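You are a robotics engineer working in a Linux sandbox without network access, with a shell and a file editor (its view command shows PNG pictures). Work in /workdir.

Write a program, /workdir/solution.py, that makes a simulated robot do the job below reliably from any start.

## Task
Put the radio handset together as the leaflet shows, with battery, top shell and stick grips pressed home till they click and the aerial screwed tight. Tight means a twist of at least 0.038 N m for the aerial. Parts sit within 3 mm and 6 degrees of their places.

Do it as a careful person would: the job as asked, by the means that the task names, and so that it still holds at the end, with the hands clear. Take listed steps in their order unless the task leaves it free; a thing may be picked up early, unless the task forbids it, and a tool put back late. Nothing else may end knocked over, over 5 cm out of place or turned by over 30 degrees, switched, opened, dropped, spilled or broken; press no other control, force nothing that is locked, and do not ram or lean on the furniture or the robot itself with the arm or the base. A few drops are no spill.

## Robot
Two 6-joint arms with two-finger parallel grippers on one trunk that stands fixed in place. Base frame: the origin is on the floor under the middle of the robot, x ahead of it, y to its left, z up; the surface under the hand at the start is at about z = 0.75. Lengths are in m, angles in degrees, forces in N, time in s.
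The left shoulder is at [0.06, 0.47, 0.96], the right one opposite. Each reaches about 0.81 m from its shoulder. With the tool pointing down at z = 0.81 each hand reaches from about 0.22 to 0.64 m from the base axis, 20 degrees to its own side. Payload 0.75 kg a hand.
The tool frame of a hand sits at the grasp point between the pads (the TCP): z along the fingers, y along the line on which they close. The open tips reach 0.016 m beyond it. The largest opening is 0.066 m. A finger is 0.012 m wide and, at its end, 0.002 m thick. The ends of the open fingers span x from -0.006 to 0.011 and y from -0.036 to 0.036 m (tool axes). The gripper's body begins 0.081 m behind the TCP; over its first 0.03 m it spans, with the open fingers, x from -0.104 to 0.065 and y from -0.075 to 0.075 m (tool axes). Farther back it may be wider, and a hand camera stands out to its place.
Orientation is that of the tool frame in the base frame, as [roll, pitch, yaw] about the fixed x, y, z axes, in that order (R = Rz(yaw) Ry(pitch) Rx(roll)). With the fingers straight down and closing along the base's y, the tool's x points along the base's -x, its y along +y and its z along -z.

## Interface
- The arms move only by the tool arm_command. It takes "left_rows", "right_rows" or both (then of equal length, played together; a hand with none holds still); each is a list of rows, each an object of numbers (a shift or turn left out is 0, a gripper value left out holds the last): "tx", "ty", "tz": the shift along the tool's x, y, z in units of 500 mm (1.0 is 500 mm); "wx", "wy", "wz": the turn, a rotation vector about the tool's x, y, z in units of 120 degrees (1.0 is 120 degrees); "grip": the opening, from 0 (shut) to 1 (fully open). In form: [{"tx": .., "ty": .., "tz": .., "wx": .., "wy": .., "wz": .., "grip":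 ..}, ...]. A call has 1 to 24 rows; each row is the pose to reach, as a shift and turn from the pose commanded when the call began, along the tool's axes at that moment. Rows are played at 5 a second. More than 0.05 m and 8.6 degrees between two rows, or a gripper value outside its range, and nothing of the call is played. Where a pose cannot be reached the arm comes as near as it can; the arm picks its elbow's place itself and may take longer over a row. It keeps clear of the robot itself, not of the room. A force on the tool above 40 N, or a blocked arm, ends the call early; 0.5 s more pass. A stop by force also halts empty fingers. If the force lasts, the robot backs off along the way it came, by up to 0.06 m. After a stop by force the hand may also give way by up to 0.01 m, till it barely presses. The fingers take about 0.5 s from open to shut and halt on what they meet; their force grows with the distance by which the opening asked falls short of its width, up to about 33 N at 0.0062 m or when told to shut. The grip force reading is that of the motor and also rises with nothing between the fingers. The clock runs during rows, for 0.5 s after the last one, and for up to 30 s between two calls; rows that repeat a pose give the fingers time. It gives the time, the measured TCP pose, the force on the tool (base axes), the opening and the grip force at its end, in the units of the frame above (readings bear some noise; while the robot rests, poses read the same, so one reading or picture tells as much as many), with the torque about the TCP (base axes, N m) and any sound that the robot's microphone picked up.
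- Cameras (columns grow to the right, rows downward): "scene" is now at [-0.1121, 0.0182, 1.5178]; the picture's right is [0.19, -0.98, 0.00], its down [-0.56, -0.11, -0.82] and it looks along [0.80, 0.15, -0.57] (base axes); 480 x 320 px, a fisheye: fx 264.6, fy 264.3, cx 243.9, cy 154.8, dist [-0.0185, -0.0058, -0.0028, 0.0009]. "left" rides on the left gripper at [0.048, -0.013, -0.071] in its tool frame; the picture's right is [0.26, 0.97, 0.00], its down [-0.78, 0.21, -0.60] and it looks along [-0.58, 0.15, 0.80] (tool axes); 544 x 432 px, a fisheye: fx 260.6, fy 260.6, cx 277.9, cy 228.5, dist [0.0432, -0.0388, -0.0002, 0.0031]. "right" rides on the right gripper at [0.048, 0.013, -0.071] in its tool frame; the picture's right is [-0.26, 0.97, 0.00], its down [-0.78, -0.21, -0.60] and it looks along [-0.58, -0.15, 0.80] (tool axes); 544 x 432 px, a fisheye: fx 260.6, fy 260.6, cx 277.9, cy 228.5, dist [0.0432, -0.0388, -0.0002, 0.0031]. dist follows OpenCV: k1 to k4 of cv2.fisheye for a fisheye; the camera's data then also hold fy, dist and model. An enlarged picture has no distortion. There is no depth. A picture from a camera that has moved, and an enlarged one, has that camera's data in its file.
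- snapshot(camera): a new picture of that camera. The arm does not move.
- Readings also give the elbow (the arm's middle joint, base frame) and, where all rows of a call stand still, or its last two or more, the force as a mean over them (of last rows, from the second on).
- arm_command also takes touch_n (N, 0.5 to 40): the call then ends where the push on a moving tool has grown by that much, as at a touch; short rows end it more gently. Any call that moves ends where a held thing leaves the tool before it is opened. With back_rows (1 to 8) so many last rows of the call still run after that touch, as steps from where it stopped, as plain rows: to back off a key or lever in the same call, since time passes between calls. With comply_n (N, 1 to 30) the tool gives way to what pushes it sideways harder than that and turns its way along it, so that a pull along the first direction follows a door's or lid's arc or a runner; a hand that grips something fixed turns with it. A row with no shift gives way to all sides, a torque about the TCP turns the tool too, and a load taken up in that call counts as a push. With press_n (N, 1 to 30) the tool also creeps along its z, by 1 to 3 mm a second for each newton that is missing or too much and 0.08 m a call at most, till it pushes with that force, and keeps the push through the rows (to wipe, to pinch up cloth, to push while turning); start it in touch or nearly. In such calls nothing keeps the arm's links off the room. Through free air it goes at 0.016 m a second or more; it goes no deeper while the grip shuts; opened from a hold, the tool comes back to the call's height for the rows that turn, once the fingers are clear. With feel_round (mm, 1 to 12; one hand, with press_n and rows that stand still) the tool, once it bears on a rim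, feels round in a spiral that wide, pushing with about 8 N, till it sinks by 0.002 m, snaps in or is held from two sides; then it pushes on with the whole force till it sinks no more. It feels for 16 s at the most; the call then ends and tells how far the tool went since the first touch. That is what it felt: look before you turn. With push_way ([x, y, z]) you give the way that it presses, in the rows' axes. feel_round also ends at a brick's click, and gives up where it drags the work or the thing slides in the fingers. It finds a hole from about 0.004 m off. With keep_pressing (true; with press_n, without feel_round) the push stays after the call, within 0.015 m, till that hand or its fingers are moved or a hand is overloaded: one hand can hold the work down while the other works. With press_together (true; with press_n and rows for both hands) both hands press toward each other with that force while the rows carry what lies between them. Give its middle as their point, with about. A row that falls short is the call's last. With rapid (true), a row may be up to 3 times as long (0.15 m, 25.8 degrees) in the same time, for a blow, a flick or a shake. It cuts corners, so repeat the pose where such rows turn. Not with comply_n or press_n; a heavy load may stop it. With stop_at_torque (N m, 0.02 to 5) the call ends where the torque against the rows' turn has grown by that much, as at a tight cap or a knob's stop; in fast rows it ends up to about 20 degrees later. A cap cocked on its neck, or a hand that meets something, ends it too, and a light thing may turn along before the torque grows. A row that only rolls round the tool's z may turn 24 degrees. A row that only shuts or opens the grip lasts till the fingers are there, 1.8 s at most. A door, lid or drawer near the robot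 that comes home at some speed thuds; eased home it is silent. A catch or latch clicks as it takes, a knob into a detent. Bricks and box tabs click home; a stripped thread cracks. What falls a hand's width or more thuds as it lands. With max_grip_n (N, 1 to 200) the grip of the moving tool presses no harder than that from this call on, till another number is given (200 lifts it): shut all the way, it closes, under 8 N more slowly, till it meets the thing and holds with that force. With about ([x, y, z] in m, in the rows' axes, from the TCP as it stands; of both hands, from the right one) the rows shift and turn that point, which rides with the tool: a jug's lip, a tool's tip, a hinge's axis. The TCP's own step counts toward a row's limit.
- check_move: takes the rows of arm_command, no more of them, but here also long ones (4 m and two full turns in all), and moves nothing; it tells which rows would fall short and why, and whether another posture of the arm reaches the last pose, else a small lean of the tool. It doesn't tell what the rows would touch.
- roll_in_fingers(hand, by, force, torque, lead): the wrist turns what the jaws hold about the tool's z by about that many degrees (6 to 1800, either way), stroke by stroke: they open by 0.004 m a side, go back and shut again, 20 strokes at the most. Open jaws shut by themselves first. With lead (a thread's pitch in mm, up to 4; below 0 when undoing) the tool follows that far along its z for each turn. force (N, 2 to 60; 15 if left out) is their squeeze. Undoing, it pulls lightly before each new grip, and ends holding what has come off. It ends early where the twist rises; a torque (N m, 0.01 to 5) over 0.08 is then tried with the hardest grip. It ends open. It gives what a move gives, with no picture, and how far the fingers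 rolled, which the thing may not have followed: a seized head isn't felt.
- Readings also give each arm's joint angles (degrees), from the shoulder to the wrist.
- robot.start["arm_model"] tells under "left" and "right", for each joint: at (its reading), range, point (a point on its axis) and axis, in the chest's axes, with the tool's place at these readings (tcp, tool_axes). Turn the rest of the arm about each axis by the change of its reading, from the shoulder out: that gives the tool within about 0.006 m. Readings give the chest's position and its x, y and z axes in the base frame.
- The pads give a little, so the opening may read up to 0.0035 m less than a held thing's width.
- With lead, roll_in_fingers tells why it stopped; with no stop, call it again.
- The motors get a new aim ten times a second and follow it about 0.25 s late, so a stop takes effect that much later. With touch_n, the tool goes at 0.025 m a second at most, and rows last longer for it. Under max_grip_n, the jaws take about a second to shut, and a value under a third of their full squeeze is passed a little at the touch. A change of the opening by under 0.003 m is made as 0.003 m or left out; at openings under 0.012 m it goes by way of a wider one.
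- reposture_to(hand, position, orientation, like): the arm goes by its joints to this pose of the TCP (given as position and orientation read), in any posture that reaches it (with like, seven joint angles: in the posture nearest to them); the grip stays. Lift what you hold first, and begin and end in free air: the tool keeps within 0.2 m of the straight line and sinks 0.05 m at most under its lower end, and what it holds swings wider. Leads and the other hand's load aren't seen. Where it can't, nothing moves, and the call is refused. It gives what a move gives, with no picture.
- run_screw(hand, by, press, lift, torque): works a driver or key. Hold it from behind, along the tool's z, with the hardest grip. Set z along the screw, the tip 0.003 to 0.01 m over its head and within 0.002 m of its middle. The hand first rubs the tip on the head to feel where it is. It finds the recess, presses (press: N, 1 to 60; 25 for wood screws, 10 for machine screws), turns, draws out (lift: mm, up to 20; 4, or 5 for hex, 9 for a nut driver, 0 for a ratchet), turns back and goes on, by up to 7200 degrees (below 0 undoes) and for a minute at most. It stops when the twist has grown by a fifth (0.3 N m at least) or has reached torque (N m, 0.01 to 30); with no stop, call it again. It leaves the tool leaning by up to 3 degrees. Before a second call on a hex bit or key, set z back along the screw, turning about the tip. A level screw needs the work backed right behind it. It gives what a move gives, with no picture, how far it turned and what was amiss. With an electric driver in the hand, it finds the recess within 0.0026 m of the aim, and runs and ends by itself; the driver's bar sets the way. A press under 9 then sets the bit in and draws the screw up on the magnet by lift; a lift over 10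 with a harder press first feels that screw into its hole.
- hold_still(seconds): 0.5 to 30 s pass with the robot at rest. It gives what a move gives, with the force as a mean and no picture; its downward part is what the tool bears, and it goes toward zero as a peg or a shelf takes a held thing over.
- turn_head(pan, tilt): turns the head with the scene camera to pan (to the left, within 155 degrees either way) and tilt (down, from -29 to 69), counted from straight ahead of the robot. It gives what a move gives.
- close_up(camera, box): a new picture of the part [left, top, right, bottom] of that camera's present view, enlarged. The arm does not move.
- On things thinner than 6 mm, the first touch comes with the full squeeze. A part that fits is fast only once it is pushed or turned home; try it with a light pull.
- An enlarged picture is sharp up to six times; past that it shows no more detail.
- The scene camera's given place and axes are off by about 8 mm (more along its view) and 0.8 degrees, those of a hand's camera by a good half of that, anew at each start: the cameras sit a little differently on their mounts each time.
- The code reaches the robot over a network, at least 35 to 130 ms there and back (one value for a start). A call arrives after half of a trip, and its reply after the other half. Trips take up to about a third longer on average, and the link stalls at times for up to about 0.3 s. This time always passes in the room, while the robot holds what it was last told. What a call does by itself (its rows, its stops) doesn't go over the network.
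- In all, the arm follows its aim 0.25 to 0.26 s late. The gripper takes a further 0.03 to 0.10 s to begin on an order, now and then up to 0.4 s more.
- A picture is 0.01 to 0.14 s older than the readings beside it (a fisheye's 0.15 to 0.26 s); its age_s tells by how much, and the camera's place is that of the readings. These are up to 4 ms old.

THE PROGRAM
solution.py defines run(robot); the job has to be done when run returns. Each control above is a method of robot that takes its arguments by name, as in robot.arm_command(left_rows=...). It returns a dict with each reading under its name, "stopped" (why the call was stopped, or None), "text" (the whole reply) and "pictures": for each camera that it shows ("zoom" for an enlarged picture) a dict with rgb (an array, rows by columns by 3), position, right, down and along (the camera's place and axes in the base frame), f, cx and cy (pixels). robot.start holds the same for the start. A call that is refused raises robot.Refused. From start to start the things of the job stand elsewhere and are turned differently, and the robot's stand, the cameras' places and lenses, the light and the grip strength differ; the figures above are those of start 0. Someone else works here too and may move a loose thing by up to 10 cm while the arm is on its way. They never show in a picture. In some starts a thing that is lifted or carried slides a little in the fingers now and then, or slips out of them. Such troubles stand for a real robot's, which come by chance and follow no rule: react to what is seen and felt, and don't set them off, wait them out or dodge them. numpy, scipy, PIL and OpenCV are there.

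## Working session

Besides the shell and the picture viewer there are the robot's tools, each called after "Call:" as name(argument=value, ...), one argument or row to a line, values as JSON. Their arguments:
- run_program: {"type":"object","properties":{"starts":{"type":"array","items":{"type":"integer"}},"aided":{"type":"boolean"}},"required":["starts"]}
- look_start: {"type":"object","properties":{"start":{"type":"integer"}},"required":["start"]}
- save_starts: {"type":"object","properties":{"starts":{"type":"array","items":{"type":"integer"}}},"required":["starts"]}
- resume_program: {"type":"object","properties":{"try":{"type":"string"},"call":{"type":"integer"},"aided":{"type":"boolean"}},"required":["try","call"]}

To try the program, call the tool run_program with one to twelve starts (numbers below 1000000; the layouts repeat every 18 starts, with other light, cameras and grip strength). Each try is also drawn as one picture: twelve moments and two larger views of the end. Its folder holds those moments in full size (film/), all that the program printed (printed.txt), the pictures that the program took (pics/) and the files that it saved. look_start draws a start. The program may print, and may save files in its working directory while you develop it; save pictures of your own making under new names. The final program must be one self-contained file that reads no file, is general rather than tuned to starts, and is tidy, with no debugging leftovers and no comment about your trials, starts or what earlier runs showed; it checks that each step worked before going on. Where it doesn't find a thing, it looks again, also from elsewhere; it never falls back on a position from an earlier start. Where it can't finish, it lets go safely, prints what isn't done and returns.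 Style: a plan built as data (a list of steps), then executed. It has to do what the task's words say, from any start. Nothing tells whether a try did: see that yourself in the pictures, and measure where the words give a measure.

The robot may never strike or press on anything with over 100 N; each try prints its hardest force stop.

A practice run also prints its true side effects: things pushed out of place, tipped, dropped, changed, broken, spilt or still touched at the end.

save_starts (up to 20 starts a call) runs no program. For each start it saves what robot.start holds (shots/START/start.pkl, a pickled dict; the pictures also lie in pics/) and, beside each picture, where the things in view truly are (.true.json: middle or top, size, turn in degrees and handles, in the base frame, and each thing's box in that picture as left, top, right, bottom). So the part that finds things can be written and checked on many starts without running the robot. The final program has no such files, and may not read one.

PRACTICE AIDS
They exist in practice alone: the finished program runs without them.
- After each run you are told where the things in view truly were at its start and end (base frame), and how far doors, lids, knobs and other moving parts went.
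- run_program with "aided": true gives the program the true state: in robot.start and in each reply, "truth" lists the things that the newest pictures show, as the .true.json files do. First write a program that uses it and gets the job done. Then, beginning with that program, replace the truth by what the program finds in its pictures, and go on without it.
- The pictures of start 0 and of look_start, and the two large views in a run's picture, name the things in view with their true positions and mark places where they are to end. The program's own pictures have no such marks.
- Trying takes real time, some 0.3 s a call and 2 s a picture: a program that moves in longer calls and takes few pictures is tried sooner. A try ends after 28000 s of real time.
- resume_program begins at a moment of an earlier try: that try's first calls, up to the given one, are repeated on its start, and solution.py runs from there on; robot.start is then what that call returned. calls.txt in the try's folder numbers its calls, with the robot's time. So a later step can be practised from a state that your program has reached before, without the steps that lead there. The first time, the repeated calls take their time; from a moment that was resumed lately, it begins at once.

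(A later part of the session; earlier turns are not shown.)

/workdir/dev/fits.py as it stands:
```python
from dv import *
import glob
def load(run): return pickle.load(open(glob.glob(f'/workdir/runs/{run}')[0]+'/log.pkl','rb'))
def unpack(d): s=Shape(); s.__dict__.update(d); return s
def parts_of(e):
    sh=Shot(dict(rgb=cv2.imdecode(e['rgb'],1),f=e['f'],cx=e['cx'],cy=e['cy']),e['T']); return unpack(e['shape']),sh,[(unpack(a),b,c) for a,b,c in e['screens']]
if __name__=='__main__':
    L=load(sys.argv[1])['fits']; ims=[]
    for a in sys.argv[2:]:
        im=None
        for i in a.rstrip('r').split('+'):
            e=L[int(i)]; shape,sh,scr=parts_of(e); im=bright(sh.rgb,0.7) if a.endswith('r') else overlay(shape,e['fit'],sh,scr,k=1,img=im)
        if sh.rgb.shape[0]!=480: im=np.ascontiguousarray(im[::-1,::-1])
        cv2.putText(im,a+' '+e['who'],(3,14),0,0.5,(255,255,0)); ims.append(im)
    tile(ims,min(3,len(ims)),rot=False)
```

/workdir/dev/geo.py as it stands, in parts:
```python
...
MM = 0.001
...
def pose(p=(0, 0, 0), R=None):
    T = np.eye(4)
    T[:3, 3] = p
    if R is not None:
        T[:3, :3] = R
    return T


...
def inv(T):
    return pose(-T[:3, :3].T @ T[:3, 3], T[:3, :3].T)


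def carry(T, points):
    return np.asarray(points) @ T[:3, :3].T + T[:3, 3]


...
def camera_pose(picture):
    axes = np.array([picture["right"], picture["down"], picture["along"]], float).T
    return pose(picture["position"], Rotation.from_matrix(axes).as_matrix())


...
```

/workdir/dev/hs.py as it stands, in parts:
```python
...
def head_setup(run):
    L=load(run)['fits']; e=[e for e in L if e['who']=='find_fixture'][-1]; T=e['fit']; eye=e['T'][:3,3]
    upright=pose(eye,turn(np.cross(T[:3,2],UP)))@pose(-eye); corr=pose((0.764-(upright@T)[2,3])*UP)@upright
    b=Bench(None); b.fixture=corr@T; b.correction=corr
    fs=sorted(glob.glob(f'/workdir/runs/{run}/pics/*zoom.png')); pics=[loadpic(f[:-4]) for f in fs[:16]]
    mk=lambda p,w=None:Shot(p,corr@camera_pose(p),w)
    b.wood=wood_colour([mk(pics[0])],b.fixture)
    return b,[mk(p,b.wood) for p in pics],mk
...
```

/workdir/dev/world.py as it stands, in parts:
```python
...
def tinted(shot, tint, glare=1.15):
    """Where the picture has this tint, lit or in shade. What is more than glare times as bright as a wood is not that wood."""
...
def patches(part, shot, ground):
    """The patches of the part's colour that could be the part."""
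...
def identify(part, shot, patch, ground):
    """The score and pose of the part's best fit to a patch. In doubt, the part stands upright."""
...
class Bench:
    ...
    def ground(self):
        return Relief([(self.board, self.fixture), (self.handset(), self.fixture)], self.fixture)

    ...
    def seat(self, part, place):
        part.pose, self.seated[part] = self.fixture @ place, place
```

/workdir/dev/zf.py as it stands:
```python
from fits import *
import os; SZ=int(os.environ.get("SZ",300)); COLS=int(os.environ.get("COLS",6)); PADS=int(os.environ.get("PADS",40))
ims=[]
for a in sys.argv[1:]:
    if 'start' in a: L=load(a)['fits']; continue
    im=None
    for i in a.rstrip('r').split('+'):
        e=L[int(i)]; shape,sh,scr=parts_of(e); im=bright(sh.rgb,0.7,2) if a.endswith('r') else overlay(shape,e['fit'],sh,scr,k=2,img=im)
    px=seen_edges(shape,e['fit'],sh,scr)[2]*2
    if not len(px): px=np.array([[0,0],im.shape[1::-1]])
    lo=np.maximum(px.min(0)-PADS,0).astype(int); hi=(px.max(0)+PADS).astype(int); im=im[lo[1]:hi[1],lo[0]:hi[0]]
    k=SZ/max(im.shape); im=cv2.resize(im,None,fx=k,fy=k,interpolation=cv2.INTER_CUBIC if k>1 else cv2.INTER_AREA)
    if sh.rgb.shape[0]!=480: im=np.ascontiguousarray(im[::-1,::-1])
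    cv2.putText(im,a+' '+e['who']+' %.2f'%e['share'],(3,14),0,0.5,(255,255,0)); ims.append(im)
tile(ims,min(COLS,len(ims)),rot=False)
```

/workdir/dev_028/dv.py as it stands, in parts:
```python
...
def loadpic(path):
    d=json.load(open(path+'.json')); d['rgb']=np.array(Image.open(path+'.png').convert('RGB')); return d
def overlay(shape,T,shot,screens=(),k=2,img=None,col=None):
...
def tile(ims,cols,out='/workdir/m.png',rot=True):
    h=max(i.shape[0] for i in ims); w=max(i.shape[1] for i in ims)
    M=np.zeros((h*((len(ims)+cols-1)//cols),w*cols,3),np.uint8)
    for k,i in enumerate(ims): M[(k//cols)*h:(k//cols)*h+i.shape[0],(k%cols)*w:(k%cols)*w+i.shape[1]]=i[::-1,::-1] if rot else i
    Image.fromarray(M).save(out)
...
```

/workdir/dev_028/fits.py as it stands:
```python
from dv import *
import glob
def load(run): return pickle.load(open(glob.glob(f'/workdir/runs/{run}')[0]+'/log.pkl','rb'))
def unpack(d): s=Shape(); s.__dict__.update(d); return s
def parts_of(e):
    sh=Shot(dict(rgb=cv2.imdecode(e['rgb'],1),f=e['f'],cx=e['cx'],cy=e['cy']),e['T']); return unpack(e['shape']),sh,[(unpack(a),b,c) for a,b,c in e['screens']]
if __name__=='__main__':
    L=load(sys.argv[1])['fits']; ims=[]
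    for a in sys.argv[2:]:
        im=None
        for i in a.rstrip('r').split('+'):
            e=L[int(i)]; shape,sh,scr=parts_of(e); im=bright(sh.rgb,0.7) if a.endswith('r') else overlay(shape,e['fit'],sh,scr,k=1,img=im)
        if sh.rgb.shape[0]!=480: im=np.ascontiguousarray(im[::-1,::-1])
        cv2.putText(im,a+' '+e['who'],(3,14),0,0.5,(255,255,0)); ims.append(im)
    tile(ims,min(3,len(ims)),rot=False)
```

```bash
cd /workdir/dev; grep -v -E " J |not where|fit .* (sight|calibrate)" ../runs/036_start228/log.txt | awk '$1>120' | head -120 | cut -c1-135 | sed 's/  */ /g'
```

```text
 125.7 fit 22 check 0.74 [ 0.6 0.2 -0.8 -0.2 -1.6 0.2]
 125.7 CHECK 0.6 -0.8 1.6 handset 0.66
 125.7 ===== lay circuit board cpu 36
 133.0 MOVE left True 1.5 lean 20 20
 147.7 n [-1.9 1.7 -1.7]
 149.3 n [-0.7 -0.2 0.4]
 150.5 grip 0.0 -> 18.5 29.6 N
 157.7 watch 25 0.74 0.71 find [-1.4 1.2 22.7 4.7 0.2 -0.1] in hand [21.6 -1.6 30.3]
 161.4 watch 27 0.77 0.66 find [ 1.2 -0.6 11.2 -0.3 0.2 0.4] in hand [21.6 -1.6 30.4]
 164.1 watch 29 0.78 0.72 find [ 0.9 1.5 8.9 0.2 -0.1 -0.1] in hand [21.5 -1.6 30.4]
 172.8 lower 8.2 short 1.5
 174.6 d [-1.2 0.5 -4.6]
 174.6 watch 31 0.78 0.68 find [ 0.4 -0.4 4.6 -0.2 0.2 0.1] in hand [21.5 -1.6 30.5]
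 177.3 watch 33 0.78 0.65 find [ 0.1 -0.1 9.5 0.2 0.2 0.2] in hand [21.6 -1.6 30.4]
 184.8 lower 7.5 short -0.7
 186.3 d [-0.4 0.6 -0.8]
 186.3 watch 35 0.79 0.69 find [ 0.4 -0.6 0.8 0.2 -0.1 -0.1] in hand [21.5 -1.6 30.5]
 188.6 push 8 True [-1.5 1.6 -1.6] F [ 5.8 -7.2 4.8]
 189.5 watch 37 0.76 0.65 find [-0.5 0.4 0.3 0. 0.6 -0.1] in hand [21.7 -1.6 30.2]
 194.0 fit 40 check 0.83 [-0.2 0.3 -0.2 -0.2 -0.1 0. ]
 194.0 CHECK 0.3 -0.2 0.3 handset 0.71
 194.0 ===== lay lamp button cpu 47
 203.8 >> calibrate right
 208.9 fit 41 find_fingers 0.94 [-8. -2.3 -5.6 0.2 -0.3 0.1]
 232.1 MOVE right True 0.0 lean 0 0
 247.4 find lamp button (array([-106.4, 28.9, 0.3]), array([0., 0., 0.]))
 247.4 MOVE right True 0.0 lean 0 0
 264.7 find lamp button (array([-106.4, 28.8, 0.2]), array([0., 0., 0.]))
 264.7 MOVE right True 0.0 lean 0 0
 281.9 find lamp button (array([-106.4, 28.9, 0.3]), array([0., 0., 0.]))
 281.9 MOVE right True 0.0 lean 0 0
 299.2 find lamp button (array([-106.4, 28.9, 0.3]), array([0., 0., 0.]))
 299.2 MOVE right True 0.0 lean 0 0
 314.1 grip 0.0 -> 10.1 29.6 N
 320.3 watch 53 0.57 0.61 find [ -1.3 -2.2 27.6 -0. 1.1 135.2] in hand [ 3.4 0.1 23.6]
 324.4 watch 56 0.58 0.63 find [ -0.4 0.6 15. 0.2 0. 135.3] in hand [ 3.4 0. 23.5]
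 328.4 watch 59 0.57 0.61 find [ 1.1 -0.3 10.4 -0.5 -0.4 135.3] in hand [ 3.4 0. 23.5]
 339.3 lower 5.5 short 4.6
 340.5 push 9 True [ 0.1 0. -0.1] F [-1.4 -1.3 5.3]
 340.5 watch 62 0.58 0.62 find [ 0.3 1.2 8.1 -0.3 -1. 135.2] in hand [ 3.3 -0. 23.5]
 344.6 watch 65 0.58 0.61 find [ 0.9 0.8 10.5 -0.1 -0.2 135.3] in hand [ 2.6 -0.2 24.8]
 356.3 lower 10.7 short 0.9
 358.1 d [ 0.1 0.7 -0.2]
 358.1 watch 68 0.55 0.58 find [ -0.7 -0. 0.5 0.5 1.7 135.1] in hand [ 2.5 -0.2 24.8]
 361.4 push 8 True [ 0.1 0.2 -1. ] F [8. 8.8 6.5]
 362.4 watch 71 0.56 0.58 find [ -0.6 -0. -0.2 0.5 1. 135.1] in hand [ 2.5 -0.3 24.8]
 368.2 fit 74 check 0.55 [-0.1 0.1 -0.4 -0.2 -0.8 0. ]
 368.2 CHECK 0.1 -0.4 0.8 handset 0.58
 368.2 ===== click top shell cpu 85
 375.8 MOVE right True 1.0 lean 10 10
 389.3 grip 0.0 -> 53.3 30.1 N
 397.3 watch 77 0.91 0.67 find [-44. -1.6 38.8 -0.4 1.1 0. ] in hand [35.6 -0.3 27.7]
 402.9 watch 79 0.92 0.63 find [ 0.3 0.8 22.4 -4.1 1.1 0.3] in hand [34.2 -0.3 30.3]
 406.6 watch 81 0.91 0.66 find [ 1. 2.8 19.7 0.5 -0.4 0.3] in hand [34.2 -0.2 30.2]
 409.7 watch 83 0.92 0.65 find [ 0.9 0.1 13.8 0.1 -0.2 -0.1] in hand [34.2 -0.3 30.3]
 417.2 lower 8.2 short 7.5
 418.4 push 9 True [-1.1 -0.9 -1. ] F [-1.1 -0.1 6.4]
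 418.4 watch 85 0.91 0.62 find [ 1. 0.5 13.2 0.5 -0.3 0.1] in hand [34.4 -0.3 30. ]
 420.8 push 16 True [-0.3 -1.1 -0.2] F [ 3.1 2.5 12.9]
 421.9 push 20 True [-0.6 -1.6 -0.5] F [ 3.3 5.7 15.5]
 423.1 push 24 True [-1.2 -2. -0.9] F [ 2.6 4.7 18.6]
 424.3 push 28 True [-1.5 -2.3 -1. ] F [ 3. 6.2 20.7]
 425.4 push 32 True [-2.4 -3.8 -1.7] F [ 2.3 3.7 23.8]
 426.6 push 36 True [-3.1 -5.6 -3.2] F [ 5.8 8. 27.8]
 427.8 watch 87 0.92 0.62 find [-1.6 -4. 13.8 2.3 -2.6 1.3] in hand [35.8 0.2 26.9]
 431.4 watch 89 0.92 0.53 find [ 1.2 -0.8 14. 0.1 -0.2 -0. ] in hand [35.8 0.2 26.8]
 441.8 lower 7.7 short 7.3
 443.0 push 9 True [-0.4 -0.9 -0.2] F [-1.6 -1.8 6.4]
 443.0 watch 91 0.93 0.56 find [ 1.1 0.9 13.3 0.6 -0.6 0.3] in hand [35.8 0.2 26.9]
 446.1 watch 93 0.92 0.55 find [-0.7 -0.3 14.2 -0. 0.2 0. ] in hand [35.8 0.2 26.8]
 451.2 lower 8.6 short 7.2
 452.4 push 9 True [-0.3 -0.4 -0.5] F [3.1 4.5 8.8]
 452.4 watch 95 0.93 0.60 find [ 1.9 1.8 13.2 0.5 -0.7 0.5] in hand [35.9 0.2 26.6]
 455.7 watch 97 0.93 0.57 find [ 0.8 0.4 13.7 0.2 -0.4 0.1] in hand [36. 0.2 26.5]
 463.5 lower 7.7 short 7.6
 464.6 push 9 True [-0.8 -0.9 -0.6] F [0.3 1.2 2.6]
 464.6 watch 99 0.93 0.63 find [ 1.5 1.9 13.5 0.5 -0.5 0. ] in hand [36. 0.2 26.3]
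 467.8 watch 101 0.92 0.58 find [ 0.6 0.1 13.6 0.1 -0.3 0.2] in hand [36.1 0.2 26.3]
 478.3 lower 8.1 short 7.7
 479.5 push 9 True [-0.9 -1.5 -0.9] F [4.5 4.7 6. ]
 479.5 watch 103 0.93 0.60 find [ 1.4 1.5 13.3 0.6 -0.9 0.2] in hand [36.2 0.2 26.1]
 482.7 watch 105 0.92 0.55 find [ 1.2 0.3 13.7 0.3 -0.1 -0.3] in hand [36.2 0.2 26. ]
 486.3 lower 7.4 short 7.2
 487.5 push 9 True [-0.5 -1.1 -0.5] F [-1.4 -0.2 6.3]
 487.5 watch 107 0.91 0.56 find [ 0.8 -0.6 13.4 0.4 -0. -0.1] in hand [36.3 0.2 25.7]
 490.0 push 16 True [-0.5 -1.5 -0.3] F [ 0.5 2.3 13.7]
 491.2 push 20 True [-0.6 -1.8 -0.7] F [ 2.5 4.3 16.2]
 492.4 push 24 True [-0.8 -1.9 -0.9] F [ 4.8 7.2 18.3]
 493.5 push 28 True [-0.9 -2.7 -1.2] F [ 4. 6.5 22.3]
 494.7 push 32 True [-1.2 -3.1 -1.5] F [ 3.3 7.1 26. ]
 495.9 push 36 True [-2. -4.3 -2. ] F [ 2.9 5.8 28.8]
 497.0 watch 109 0.91 0.55 find [-1.2 -4.4 13.5 0.9 -1.2 1. ] in hand [36.9 0.3 24. ]
 500.6 watch 111 0.90 0.57 find [ 0.8 -1.5 13.8 0.2 -0. -0.2] in hand [37. 0.3 24. ]
 511.2 lower 7.8 short 7.8
 512.4 push 9 True [-0.3 -1.8 -0.6] F [-1.5 -2.4 7.1]
 512.4 watch 113 0.91 0.53 find [ 1. 0.3 13.6 0.6 -0.3 0.4] in hand [37. 0.3 23.9]
 514.9 push 16 True [-0.3 -0.6 -0.5] F [ 6.3 7.9 14.2]
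 516.1 push 20 True [-0.8 -0.9 -0.7] F [ 3.8 4.5 16.7]
 517.2 push 24 True [-0.8 -1. -1.1] F [ 6.8 6.5 22. ]
 518.4 push 28 True [-1.5 -2.4 -1.5] F [ 3.8 6. 22.6]
 519.6 push 32 True [-1.6 -2.5 -1.6] F [ 5.8 8.4 25.9]
 520.7 push 36 True [-2.2 -3.8 -2.3] F [ 3.5 6.6 30.5]
 521.9 watch 115 0.91 0.53 find [-1. -3.1 13.2 0.8 -1.3 1.4] in hand [37.4 0.5 22.5]
 525.4 watch 117 0.92 0.53 find [ 0.7 -0. 13.9 0.3 -0.1 0. ] in hand [37.5 0.5 22.2]
 531.9 lower 7.8 short 7.3
 533.1 push 9 True [-0.4 -0.4 -0.3] F [4. 4.7 7.9]
 533.1 watch 119 0.90 0.50 find [ 0.7 1.1 13.5 0.6 -0.7 0.3] in hand [37.6 0.5 22. ]
 536.1 FAILURE the top shell does not go into its place @ insert bring click
 538.0 >> put_aside right
 538.0 >> set_down right
 550.4 lower 4.9 short 2.2
 560.8 find top shell (array([-89.8, 1.4, 0.4]), array([ 0., 0., -180.]))
 560.8 MOVE right True 0.1 lean 0 0
 575.2 n [ 0.5 0.5 -0.3]
 576.4 grip 0.0 -> 53.3 29.6 N
 587.2 watch 124 0.94 0.44 find [-45.1 -0.4 40.5 -0.7 1. 0.1] in hand [ 7.4 -0.2 21.7]
 593.1 watch 126 0.93 0.00 find [ 1.8 -1.1 28.2 -0.7 1.1 0. ] in hand [ 7.4 -0.2 21.7]
 595.6 watch 128 0.92 0.51 find [ 1. 1.9 16.9 0.3 -0.4 0.3] in hand [ 7.4 -0.2 21.7]
 598.7 watch 130 0.92 0.51 find [ 0.6 0.2 15.1 0.3 -0.2 0.1] in hand [ 7.4 -0.3 21.7]
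 609.6 lower 11.3 short 9.1
```

```bash
cd /workdir/dev; SZ=560 COLS=3 PADS=60 python3 zf.py 036_start228 74r 78r 80r 86r 85 88r
```

```text
(no output)
```

View /workdir/m.png

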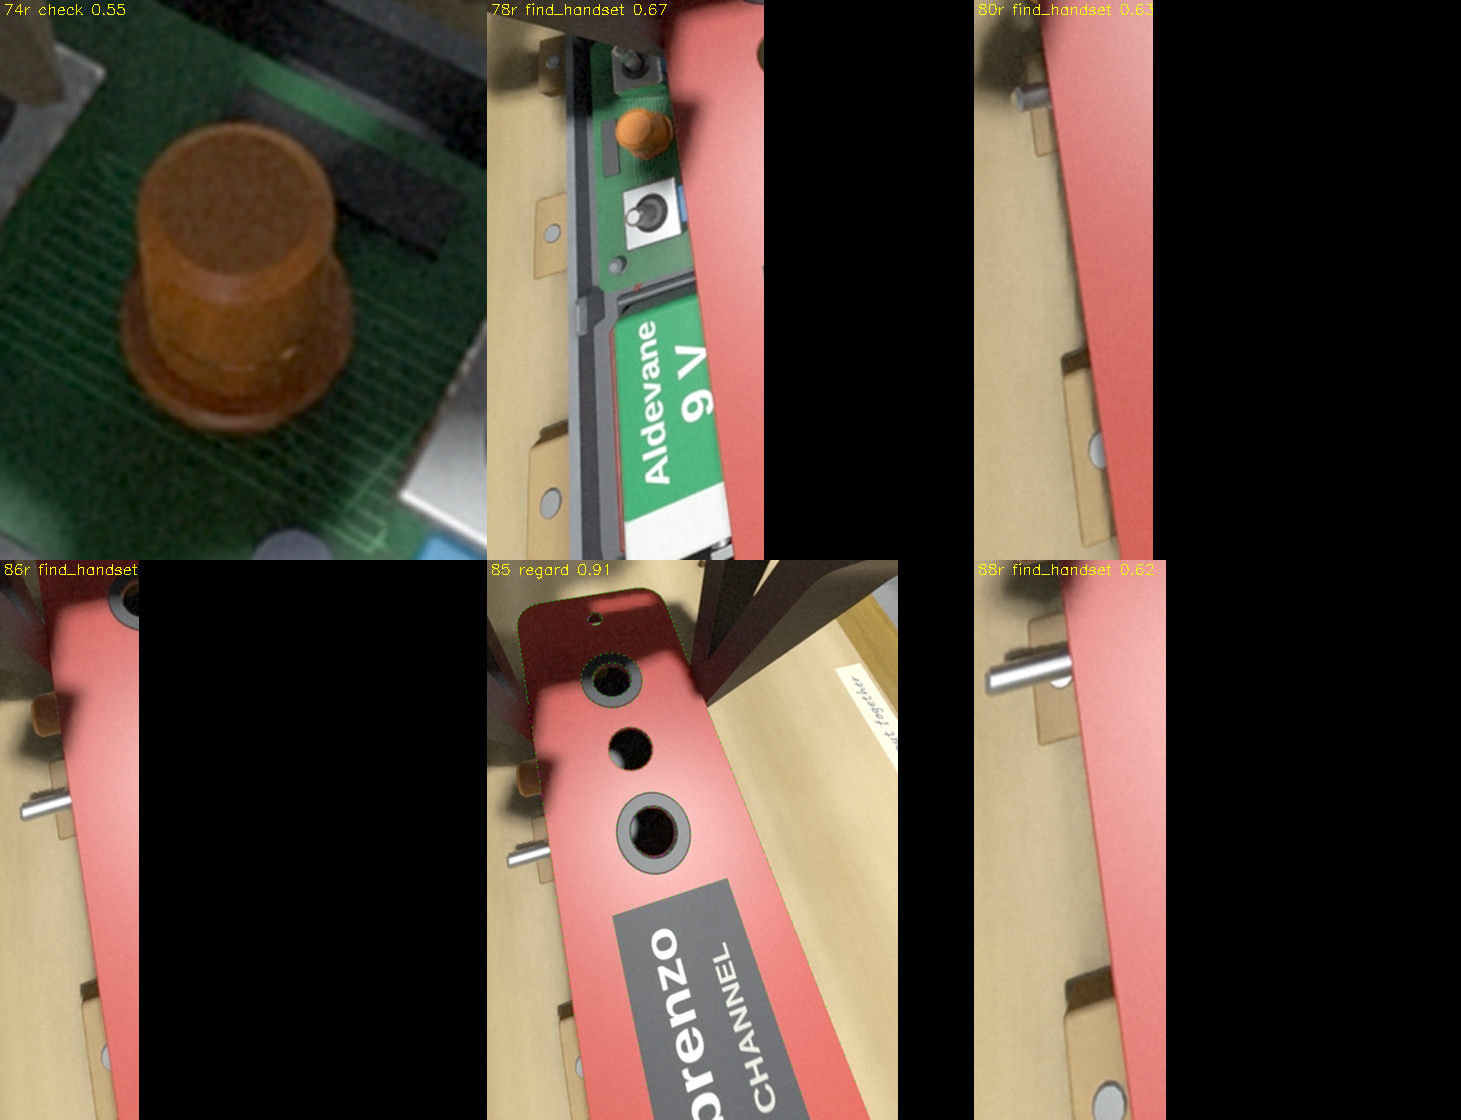

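```bash
cd /workdir/dev; grep -E "FAIL|>> |find top|TEXT" ../runs/036_start228/log.txt | awk '$1>560' | head -8 | cut -c1-150; cat > t40.py <<'E'
from hs import *
b,shots,mk=head_setup('036_start228')
for n,z in (('battery',(0,48.5,3.2)),('circuit board',(0,-21,10.8)),('lamp button',(0,-21,14.9))): b.seat(b.parts[n],pose(np.array(z)*MM))
fs=sorted(glob.glob('/workdir/runs/036_start228/pics/*zoom.png'))[-30:]
head=[(f,p) for f,p in [(f,loadpic(f[:-4])) for f in fs] if p['position'][2]>1.3]
p=b.parts['top shell']; ims=[]; g=b.ground()
for f,pc in head[:14]:
    sh=mk(pc,b.wood); out=[]
    for m in patches(p,sh,g):
        s,T=identify(p,sh,m,g)
        out.append(((carry(inv(b.fixture)@T,p.centre)*1e3).round().astype(int).tolist(),Rotation.from_matrix(T[:3,:3]).as_euler('xyz',degrees=True).round().tolist(),'%.2f'%s))
        if len(ims)<2: ims.append(overlay(p.shape,T,sh,k=1))
    print(f[-12:-9],out)
sh=mk(head[1][1],b.wood); im=sh.rgb.copy(); im[tinted(sh,p.tint)]=(0,0,255); tile(ims+[im],3,rot=False)
E
python3 t40.py
```

```text
 560.8  find top shell (array([-89.8,   1.4,   0.4]), array([   0.,    0., -180.]))
 698.0   FAILURE the top shell does not go into its place @ insert bring click
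 699.9  >> put_aside right
 699.9  >> set_down right
 707.0   TEXT arm_command right hand out of reach, approached as far as the arm can: row 4 (row 4: the arm would meet the robot's body; short by 0.002
 707.0   FAILURE the arm was stopped on its way @ travel set_down new
 707.0  >> drop_low right
 720.8  find top shell False
640 [([200, 250, 9], [-10.0, 4.0, -170.0], '0.12'), ([-94, 4, 11], [-3.0, 4.0, 147.0], '0.69')]
641 [([-95, 4, 12], [-4.0, 4.0, 147.0], '0.71')]
642 [([-94, 3, 11], [-2.0, 4.0, 147.0], '0.77')]
643 [([-94, 3, 11], [-2.0, 4.0, 147.0], '0.78')]
644 []
645 [([-94, 4, 11], [-3.0, 4.0, 147.0], '0.72')]
646 []
647 []
648 []
649 [([-76, 38, 19], [-0.0, -3.0, -35.0], '0.41')]
650 [([205, 276, 4], [7.0, -4.0, 6.0], '0.11')]
651 []
652 [([-94, 3, 11], [-2.0, 4.0, 147.0], '0.78')]
653 [([-95, 3, 11], [-2.0, 4.0, 147.0], '0.75')]
```

View /workdir/m.png

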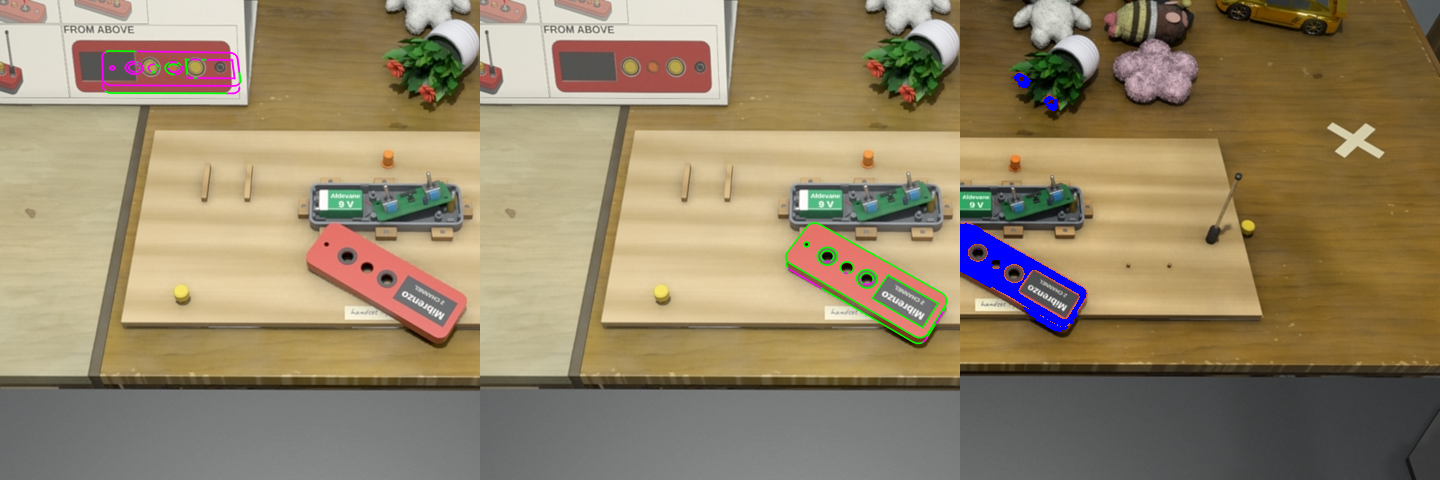

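```bash
cd /workdir/dev; ls; wc -l geo.py shapes.py arm.py plan.py world.py job.py dbg.py; cat b; cat plan.py
```

```text
AE.pkl
BT.pkl
BU.pkl
GR.pkl
PC.pkl
SH.pkl
TP.pkl
ab.pkl
arm.py
b
build.py
dbg.py
dv.py
dv2.py
err1.py
fits.py
geo.py
hs.py
job.py
job_old.py
l
models.py
mont.py
old
plan.py
poses009.pkl
scene.pkl
shapes.py
sl
t16.py
t17.py
t18.py
t19.py
t20.py
t21.py
t22.py
t23.py
t24.py
t25.py
t26.py
t27.py
t28.py
t29.py
t30.py
t31.py
t32.py
t33.py
t34.py
t35.py
t36.py
t37.py
t38.py
t39.py
t40.py
truth.py
world.py
x0.py
x1.py
x2.py
x3.py
x4.py
x5.py
x6.py
zf.py
zoomfit.py
  405 geo.py
  160 shapes.py
  279 arm.py
  257 plan.py
  225 world.py
  555 job.py
   62 dbg.py
 1943 total
#!/bin/sh
cd /workdir/dev; python3 build.py geo.py shapes.py arm.py plan.py world.py job.py "$@"; cd /tmp; python3 -c "exec(open('/workdir/solution.py').read())"
from arm import *


# ---------------------------------------------------------------- what goes where

UP = np.array([0.0, 0.0, 1.0])


@dataclass(eq=False)
class Part:
    """A loose part and how to handle it. Lengths are in mm, in the part's own axes; the fingers close along its x."""
    name: str
    shape: Shape
    tint: tuple             # its red, green and blue as shares of those of the board's wood
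    blanks: list            # boxes within which it has another colour
    width: float            # between the fingers
    pinches: list           # where the fingers hold it, with the side (1 or -1 along y) on which the camera is
    leans: range            # how far the hand may lean about the closing axis, in degrees
    rests: list             # roll and pitch in which it can lie, the upright first
    is_round: bool = False
    leeway: int = 0         # from how many steps of lean it tips into its rest by itself
    pose: np.ndarray = field(default=None, repr=False)

    def __post_init__(self):
        self.corners = np.concatenate(self.shape.corners)
        self.middle = (self.corners.min(0) + self.corners.max(0)) / 2
        self.cloud = np.r_[self.corners, self.shape.edges(np.ones(3))[0][::3]]
        body = self.corners[self.corners[:, 2] < 0.025]
        self.centre, self.area = (body.min(0) + body.max(0)) / 2, np.prod(np.sort(np.ptp(body, axis=0))[1:])
        self.overhangs, self.slender = np.ptp(body, axis=0).max() > 0.06, self.middle[2] > 0.04
        self.attitudes = [[rpy(*rest, yaw) for yaw in range(0, 360, 360 if self.is_round and rest[0] % 180 == 0 else 15)] for rest in self.rests]
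        self.spins = np.array([pose(R=rpy(yaw=a)) for a in range(0, 360, 15 if self.is_round else 360)])
        self.holds = np.array([pose(np.array(point) * MM, rpy(lean) @ rpy(yaw=-90 * side) @ DOWN) @ pose(-PAD)
                               for point, side in self.pinches for lean in self.leans])
        self.hold_costs = np.repeat([0.15 * (k // 2) for k in range(len(self.pinches))], len(self.leans))

    def resting(self, R, spot):
        """The pose in which the part lies, turned by R, with its middle over the spot."""
        return pose(spot - np.r_[(R @ self.middle)[:2], (self.corners @ R[2]).min()], R)

    def squared(self, T):
        """For a round part, the same pose with its x axis level."""
        if not self.is_round:
            return T
        axis = T[:3, 2]
        x = unit(np.cross(UP, axis) if abs(axis[2]) < 0.98 else np.cross((0, 1, 0), axis))
        return pose(T[:3, 3], np.c_[x, np.cross(axis, x), axis])

    def reversed(self, T):
        """The pose end for end."""
        return T @ pose(self.centre, rpy(yaw=180)) @ pose(-self.centre)

    def coloured(self, T, shot, pixels):
        """At which of the pixels the part at pose T would show its colour."""
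        eye = carry(inv(T), shot.T[:3, 3])
        rays = shot.ray(pixels) @ T[:3, :3] * 2
        shares = self.shape.first_hits(eye, eye + rays)
        points = (eye + np.minimum(shares, 1)[:, None] * rays) / MM
        return np.all([shares < 1] + [((points < low) | (points > high)).any(1) for low, high in self.blanks], axis=0)


def both_sides(*points):
    return [(point, side) for point in points for side in (1, -1)]


def stick_grip(name):
    shape = round_shape([(4.65, 0), (4.65, 8.9), (7.5, 8.9), (7.5, 16.45), (6, 18)])
    return Part(name, shape, (1.2, 1.28, 0.55), [], 15, [((0, 0, 13), 1)], range(-180, 180, 5), [(0, 0), (90, 0), (180, 0)], True, 2)


def loose_parts():
    button = round_shape([(7.5, 0.2), (7.5, 1.7), (5.75, 1.8), (5.75, 6.8), (5.75, 16.8), (4.5, 18)])
    button.ring(2.7, 0.2)
    aerial = round_shape([(5.9, 0), (5.9, 21.6), (2.9, 25.9), (2, 25.9), (2, 111), (3.3, 111), (3.3, 115.5), (0.9, 117)], (0, 3, 5, 6))
    holes = [((-r, y - r, 13), (r, y + r, 15)) for y, r in ((2, 8.8), (-21, 5.6), (-44, 8.8))]
    parts = [
        Part("battery", battery_shape(), (0.4, 1.0, 0.92), [((-15, 11.85, 12), (15, 25, 18))], 26,
             both_sides((0, -1, 9), (0, -7, 9), (0, 5, 9)), range(-180, 180, 5), [(0, 0), (180, 0), (0, 90), (0, -90), (90, 0), (-90, 0)]),
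        Part("circuit board", circuit_board_shape(), (0.24, 0.71, 0.62), [((-20, -40, 1.7), (20, 40, 30))], 19,
             [((-1.9, 23.5, 8), -1), ((-1.9, -23.5, 8), 1)], range(-35, 36, 5), [(0, 0)]),
        Part("lamp button", button, (1.3, 0.85, 0.44), [], 11.5, [((0, 0, 11), 1)], range(-180, 180, 5), [(0, 0), (96.5, 0), (180, 0)], True, 3),
        Part("top shell", top_shell_shape(), (1.0, 0.36, 0.44), holes + [((-15, 17.2, 13), (15, 73.2, 15))], 54,
             both_sides(*[(0, y, 7.5) for y in (-5, -20, 10, -35, 25, 40)]), range(-35, 36, 5), [(0, 0)]),
        stick_grip("first stick grip"),
        stick_grip("second stick grip"),
        Part("aerial", aerial, (0.23, 0.25, 0.3), [((-9, -9, 25), (9, 9, 120))], 4,
             [((0, 2.9, 34), 1)], range(-110, 111, 5), [(0, 0), (91.3, 0)], True),
    ]
    return {part.name: part for part in parts}


# ---------------------------------------------------------------- room to move

BODY = body_points()


class Relief:
    """The height of everything on the table, grown sideways by several margins."""
    CELL, CORNER, MARGINS = 0.002, np.array([0.0, -0.8]), (0, 2, 7, 13)

    def __init__(self, things, fixture):
        self.heights = np.full((450, 800), TABLE, np.float32)
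        self.heights[:60, 220:580] = 1.15
        for shape, T in things:
            for corners, planes in zip(shape.corners, shape.solids):
                self.stamp(carry(T, corners), planes @ inv(T))
        self.grown = [cv2.dilate(self.heights, cv2.getStructuringElement(cv2.MORPH_ELLIPSE, (2 * m + 1,) * 2)) for m in self.MARGINS]
        self.far_edge = fixture[0, 3] + BOARD[:, 0].max() * MM

    def stamp(self, corners, planes):
        mask = np.zeros(self.heights.shape, np.uint8)
        cells = ((corners[:, :2] - self.CORNER) / self.CELL).astype(np.int32)
        cv2.fillConvexPoly(mask, cv2.convexHull(np.ascontiguousarray(cells[:, ::-1])), 1)
        i, j = np.nonzero(mask)
        roof = planes[planes[:, 2] > 0.2]
        top = -(((np.c_[i, j] + 0.5) * self.CELL + self.CORNER) @ roof[:, :2].T + roof[:, 3]) / roof[:, 2]
        self.heights[i, j] = np.maximum(self.heights[i, j], top.min(1, initial=corners[:, 2].max()))

    def within_bounds(self, spot):
        return 0.1 < spot[0] < self.far_edge + 0.13 and abs(spot[1]) < 0.6

    def room(self, poses, points, margin):
        """How high the lowest of the points lies over what is under it, for each pose."""
        x, y, z = np.moveaxis(poses[..., :3, :3] @ points.T + poses[..., :3, 3:], -2, 0)
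        i, j = (np.clip(((v - c) / self.CELL).astype(int), 0, n - 1) for v, c, n in zip((x, y), self.CORNER, self.heights.shape))
        return (z - self.grown[margin][i, j]).min(-1)

    def intrusion(self, poses):
        """How far the hand's body dips among whatever stands behind the board."""
        x, _, z = np.moveaxis(poses[..., :3, :3] @ BODY.T + poses[..., :3, 3:], -2, 0)
        return np.maximum(np.minimum(x - self.far_edge - 0.03, TABLE + 0.1 - z).max(-1), 0)


def within_reach(arm, T):
    """The pose, drawn in level toward the shoulder if the arm cannot stretch so far."""
    wrist, most = arm.linkage.wrist(inv(step(arm.errors[0])) @ T), 0.98 * (arm.linkage.upper + arm.linkage.fore)
    excess = np.linalg.norm(wrist[:2]) - math.sqrt(most ** 2 - wrist[2] ** 2)
    return shifted(T, -max(excess, 0) * unit(wrist * (1, 1, 0)))


def route(arm, goal, relief, points, lowest):
    """Joint angles for a way up, across and down to the goal, as low as leaves the points of the tool frame room."""
    start, ways = arm.tool, []
    for height in np.arange(max(min(start[2, 3], goal[2, 3]), lowest), 1.07, 0.02):
        for back in (0, 0.05, 0.1):
            up, over = (within_reach(arm, shifted(T, (-back, 0, max(height - T[2, 3], 0)))) for T in (start, goal))
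            rise = arm.line(up)
            cross = arm.line(over, start=rise[-1])
            path = rise + cross + arm.line(goal, start=cross[-1])
            wide, tight = (np.array([arm.tool_at(q) for q in part]) for part in (rise[-1:] + cross, path))
            ways.append((min(relief.room(wide, points, 3).min() - 0.015, relief.room(tight, points, 1).min()), path))
            if ways[-1][0] > 0:
                return path
    return max(ways, key=lambda way: way[0])[1]


def beyond(value, limit, scale):
    return (np.maximum(value - limit, 0) / scale) ** 2


def strain(arm, tools):
    """How awkward the poses are for the arm's joints; infinite where they are out of reach."""
    q = np.degrees(arm.joints_for(tools))
    elbow, roll, pitch, spin = q[..., 2] - math.degrees(arm.linkage.bend), np.abs(q[..., 3]), q[..., 4], np.abs(q[..., 5])
    cost = beyond(-elbow, -45, 15) + beyond(elbow, 125, 10) + beyond(pitch, 105, 10) + beyond(-pitch, -40, 12) + beyond(spin, 140, 25)
    return np.where((elbow > 16) & (elbow < 150) & (pitch > 15) & (pitch < 120) & (roll < 110) & (spin < 168), cost, np.inf)


def approach_height(part, T):
    """How far over its grasp the hand is when it looks at the part."""
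    return max(0.04, carry(T, part.corners)[:, 2].max() - carry(T, np.array(part.pinches[0][0]) * MM)[2] + 0.02)


def grasps(arm, part, holds, T, relief, lift, opening, guided=False):
    """For each of the holds of the part at pose T, what its best tool pose costs, and that pose."""
    tools = (part.squared(T) @ part.spins)[:, None] @ holds
    lean = np.degrees(np.arccos(np.clip(-tools[..., 2, 2], -1, 1)))
    cost = np.where((lean < 66) & (np.abs(tools[..., 2, 1]) < 0.45), (lean / 30) ** 2 + 10 * (np.abs(tools[..., 2, 1]) - np.abs(tools[..., 2, 1]).min()), np.inf)
    able = np.isfinite(cost)
    cost[able] += strain(arm, tools[able]) + 0.3 * strain(arm, pose(lift * UP) @ tools[able])
    able = np.isfinite(cost)
    if able.any():
        fingers = finger_points(opening)
        tools[able, 2, 3] += (not guided) * np.clip(0.0005 - relief.room(tools[able], fingers, 0), 0, 0.0025)
        tight, near = (relief.room(tools[able], fingers, margin) for margin in (0, 1))
        body, wide = (relief.room(tools[able], BODY, margin) for margin in (2, 3))
        crowding = (not guided) * np.minimum(beyond(-near, -0.002, 0.002), 1.5) + np.minimum(beyond(-wide, -0.012, 0.008), 1.5)
        cost[able] += np.where((tight > 0) & (body > 0.003), crowding + relief.intrusion(tools[able]) / 0.01, np.inf)
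    cost += 0.03 * np.abs(arm.joints_for(tools)[..., 5])
    best = cost.argmin(0), np.arange(len(holds))
    return cost[best], tools[best]


def pick_opening(part):
    return min(part.width * MM + 0.016, OPENING)


def release_opening(part):
    return min(part.width * MM + 0.008, OPENING)


def rest_poses(part, fixture, relief):
    """Poses in which the part could be set down on free spots of the board. An upright part stays upright."""
    spots = [carry(fixture, (x, y, 0)) for x in (-0.12, -0.09, -0.065, 0.07, 0.1) for y in np.arange(-0.2, 0.21, 0.05)]
    poses = []
    for rest in part.rests[:1] if part.pose[2, 2] > 0.9 else part.rests:
        for yaw in range(0, 360, 360 if part.is_round and rest[0] % 180 == 0 else 30):
            poses += [part.resting(rpy(*rest, yaw), spot) for spot in spots]
    poses = np.array(poses)
    local = (inv(fixture) @ poses)[:, :2] @ np.c_[part.corners, np.ones(len(part.corners))].T / MM
    on_board = ((local > BOARD.min(0)[:, None] + 4) & (local < BOARD.max(0)[:, None] - 4)).all((1, 2))
    return poses[on_board & (relief.room(poses, part.cloud, 2) > -0.001)]


@dataclass
class Move:
    """One carry: the arm takes the part with the tool at pick, and leaves the part at goal with the tool at place."""
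    arm: Arm
    pick: np.ndarray
    place: np.ndarray
    goal: np.ndarray
    last: bool
    cost: float


RELAY_COST = 4.0


def next_move(arms, part, seat, entry, fixture, relief):
    """The first carry of the cheapest way to the seat, which may lead over one or two rests on the board."""
    def table(T, lift, opening, guided=False):
        found = [grasps(arm, part, part.holds, T, relief, lift, opening, guided) for arm in arms]
        return np.concatenate([cost + part.hold_costs / 2 for cost, _ in found]), np.concatenate([tools for _, tools in found])

    def move(way, goal, places, last):
        k = int(way.argmin())
        return Move(arms[k // len(part.holds)], picks[k], places[k], goal, last, way[k]) if np.isfinite(way[k]) else None

    start, picks = table(part.pose, approach_height(part, part.pose), pick_opening(part))
    end, places = table(seat, entry + 0.025, release_opening(part), True)
    direct = start + 1.5 * end
    rests = rest_poses(part, fixture, relief) if direct.min() > RELAY_COST and np.isfinite(start).any() else []
    if not len(rests):
        return move(direct, seat, places, True)
    tables = [table(T, approach_height(part, T), pick_opening(part)) for T in rests]
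    take = np.array([cost for cost, _ in tables]) + 0.5 * (rests[:, 2:3, 2] < 0.9)
    tilts, index = np.arange(-part.leeway, part.leeway + 1), np.arange(len(start)).reshape(-1, len(part.leans))
    others = np.array([np.roll(index, tilt, 1).ravel() for tilt in tilts])
    tilted = take[:, others] + 0.05 * tilts[:, None] ** 2
    put = tilted.min(1)
    to_go = (take + 1.5 * end).min(1) + RELAY_COST
    to_go = np.minimum(to_go, (take + (put + to_go[:, None]).min(0)).min(1) + RELAY_COST)
    ways = start + put + to_go[:, None]
    k = ways.min(1).argmin()
    if direct.min() <= ways[k].min():
        return move(direct, seat, places, True)
    return move(ways[k], rests[k], tables[k][1][others[tilted[k].argmin(0), index.ravel()]], False)
```

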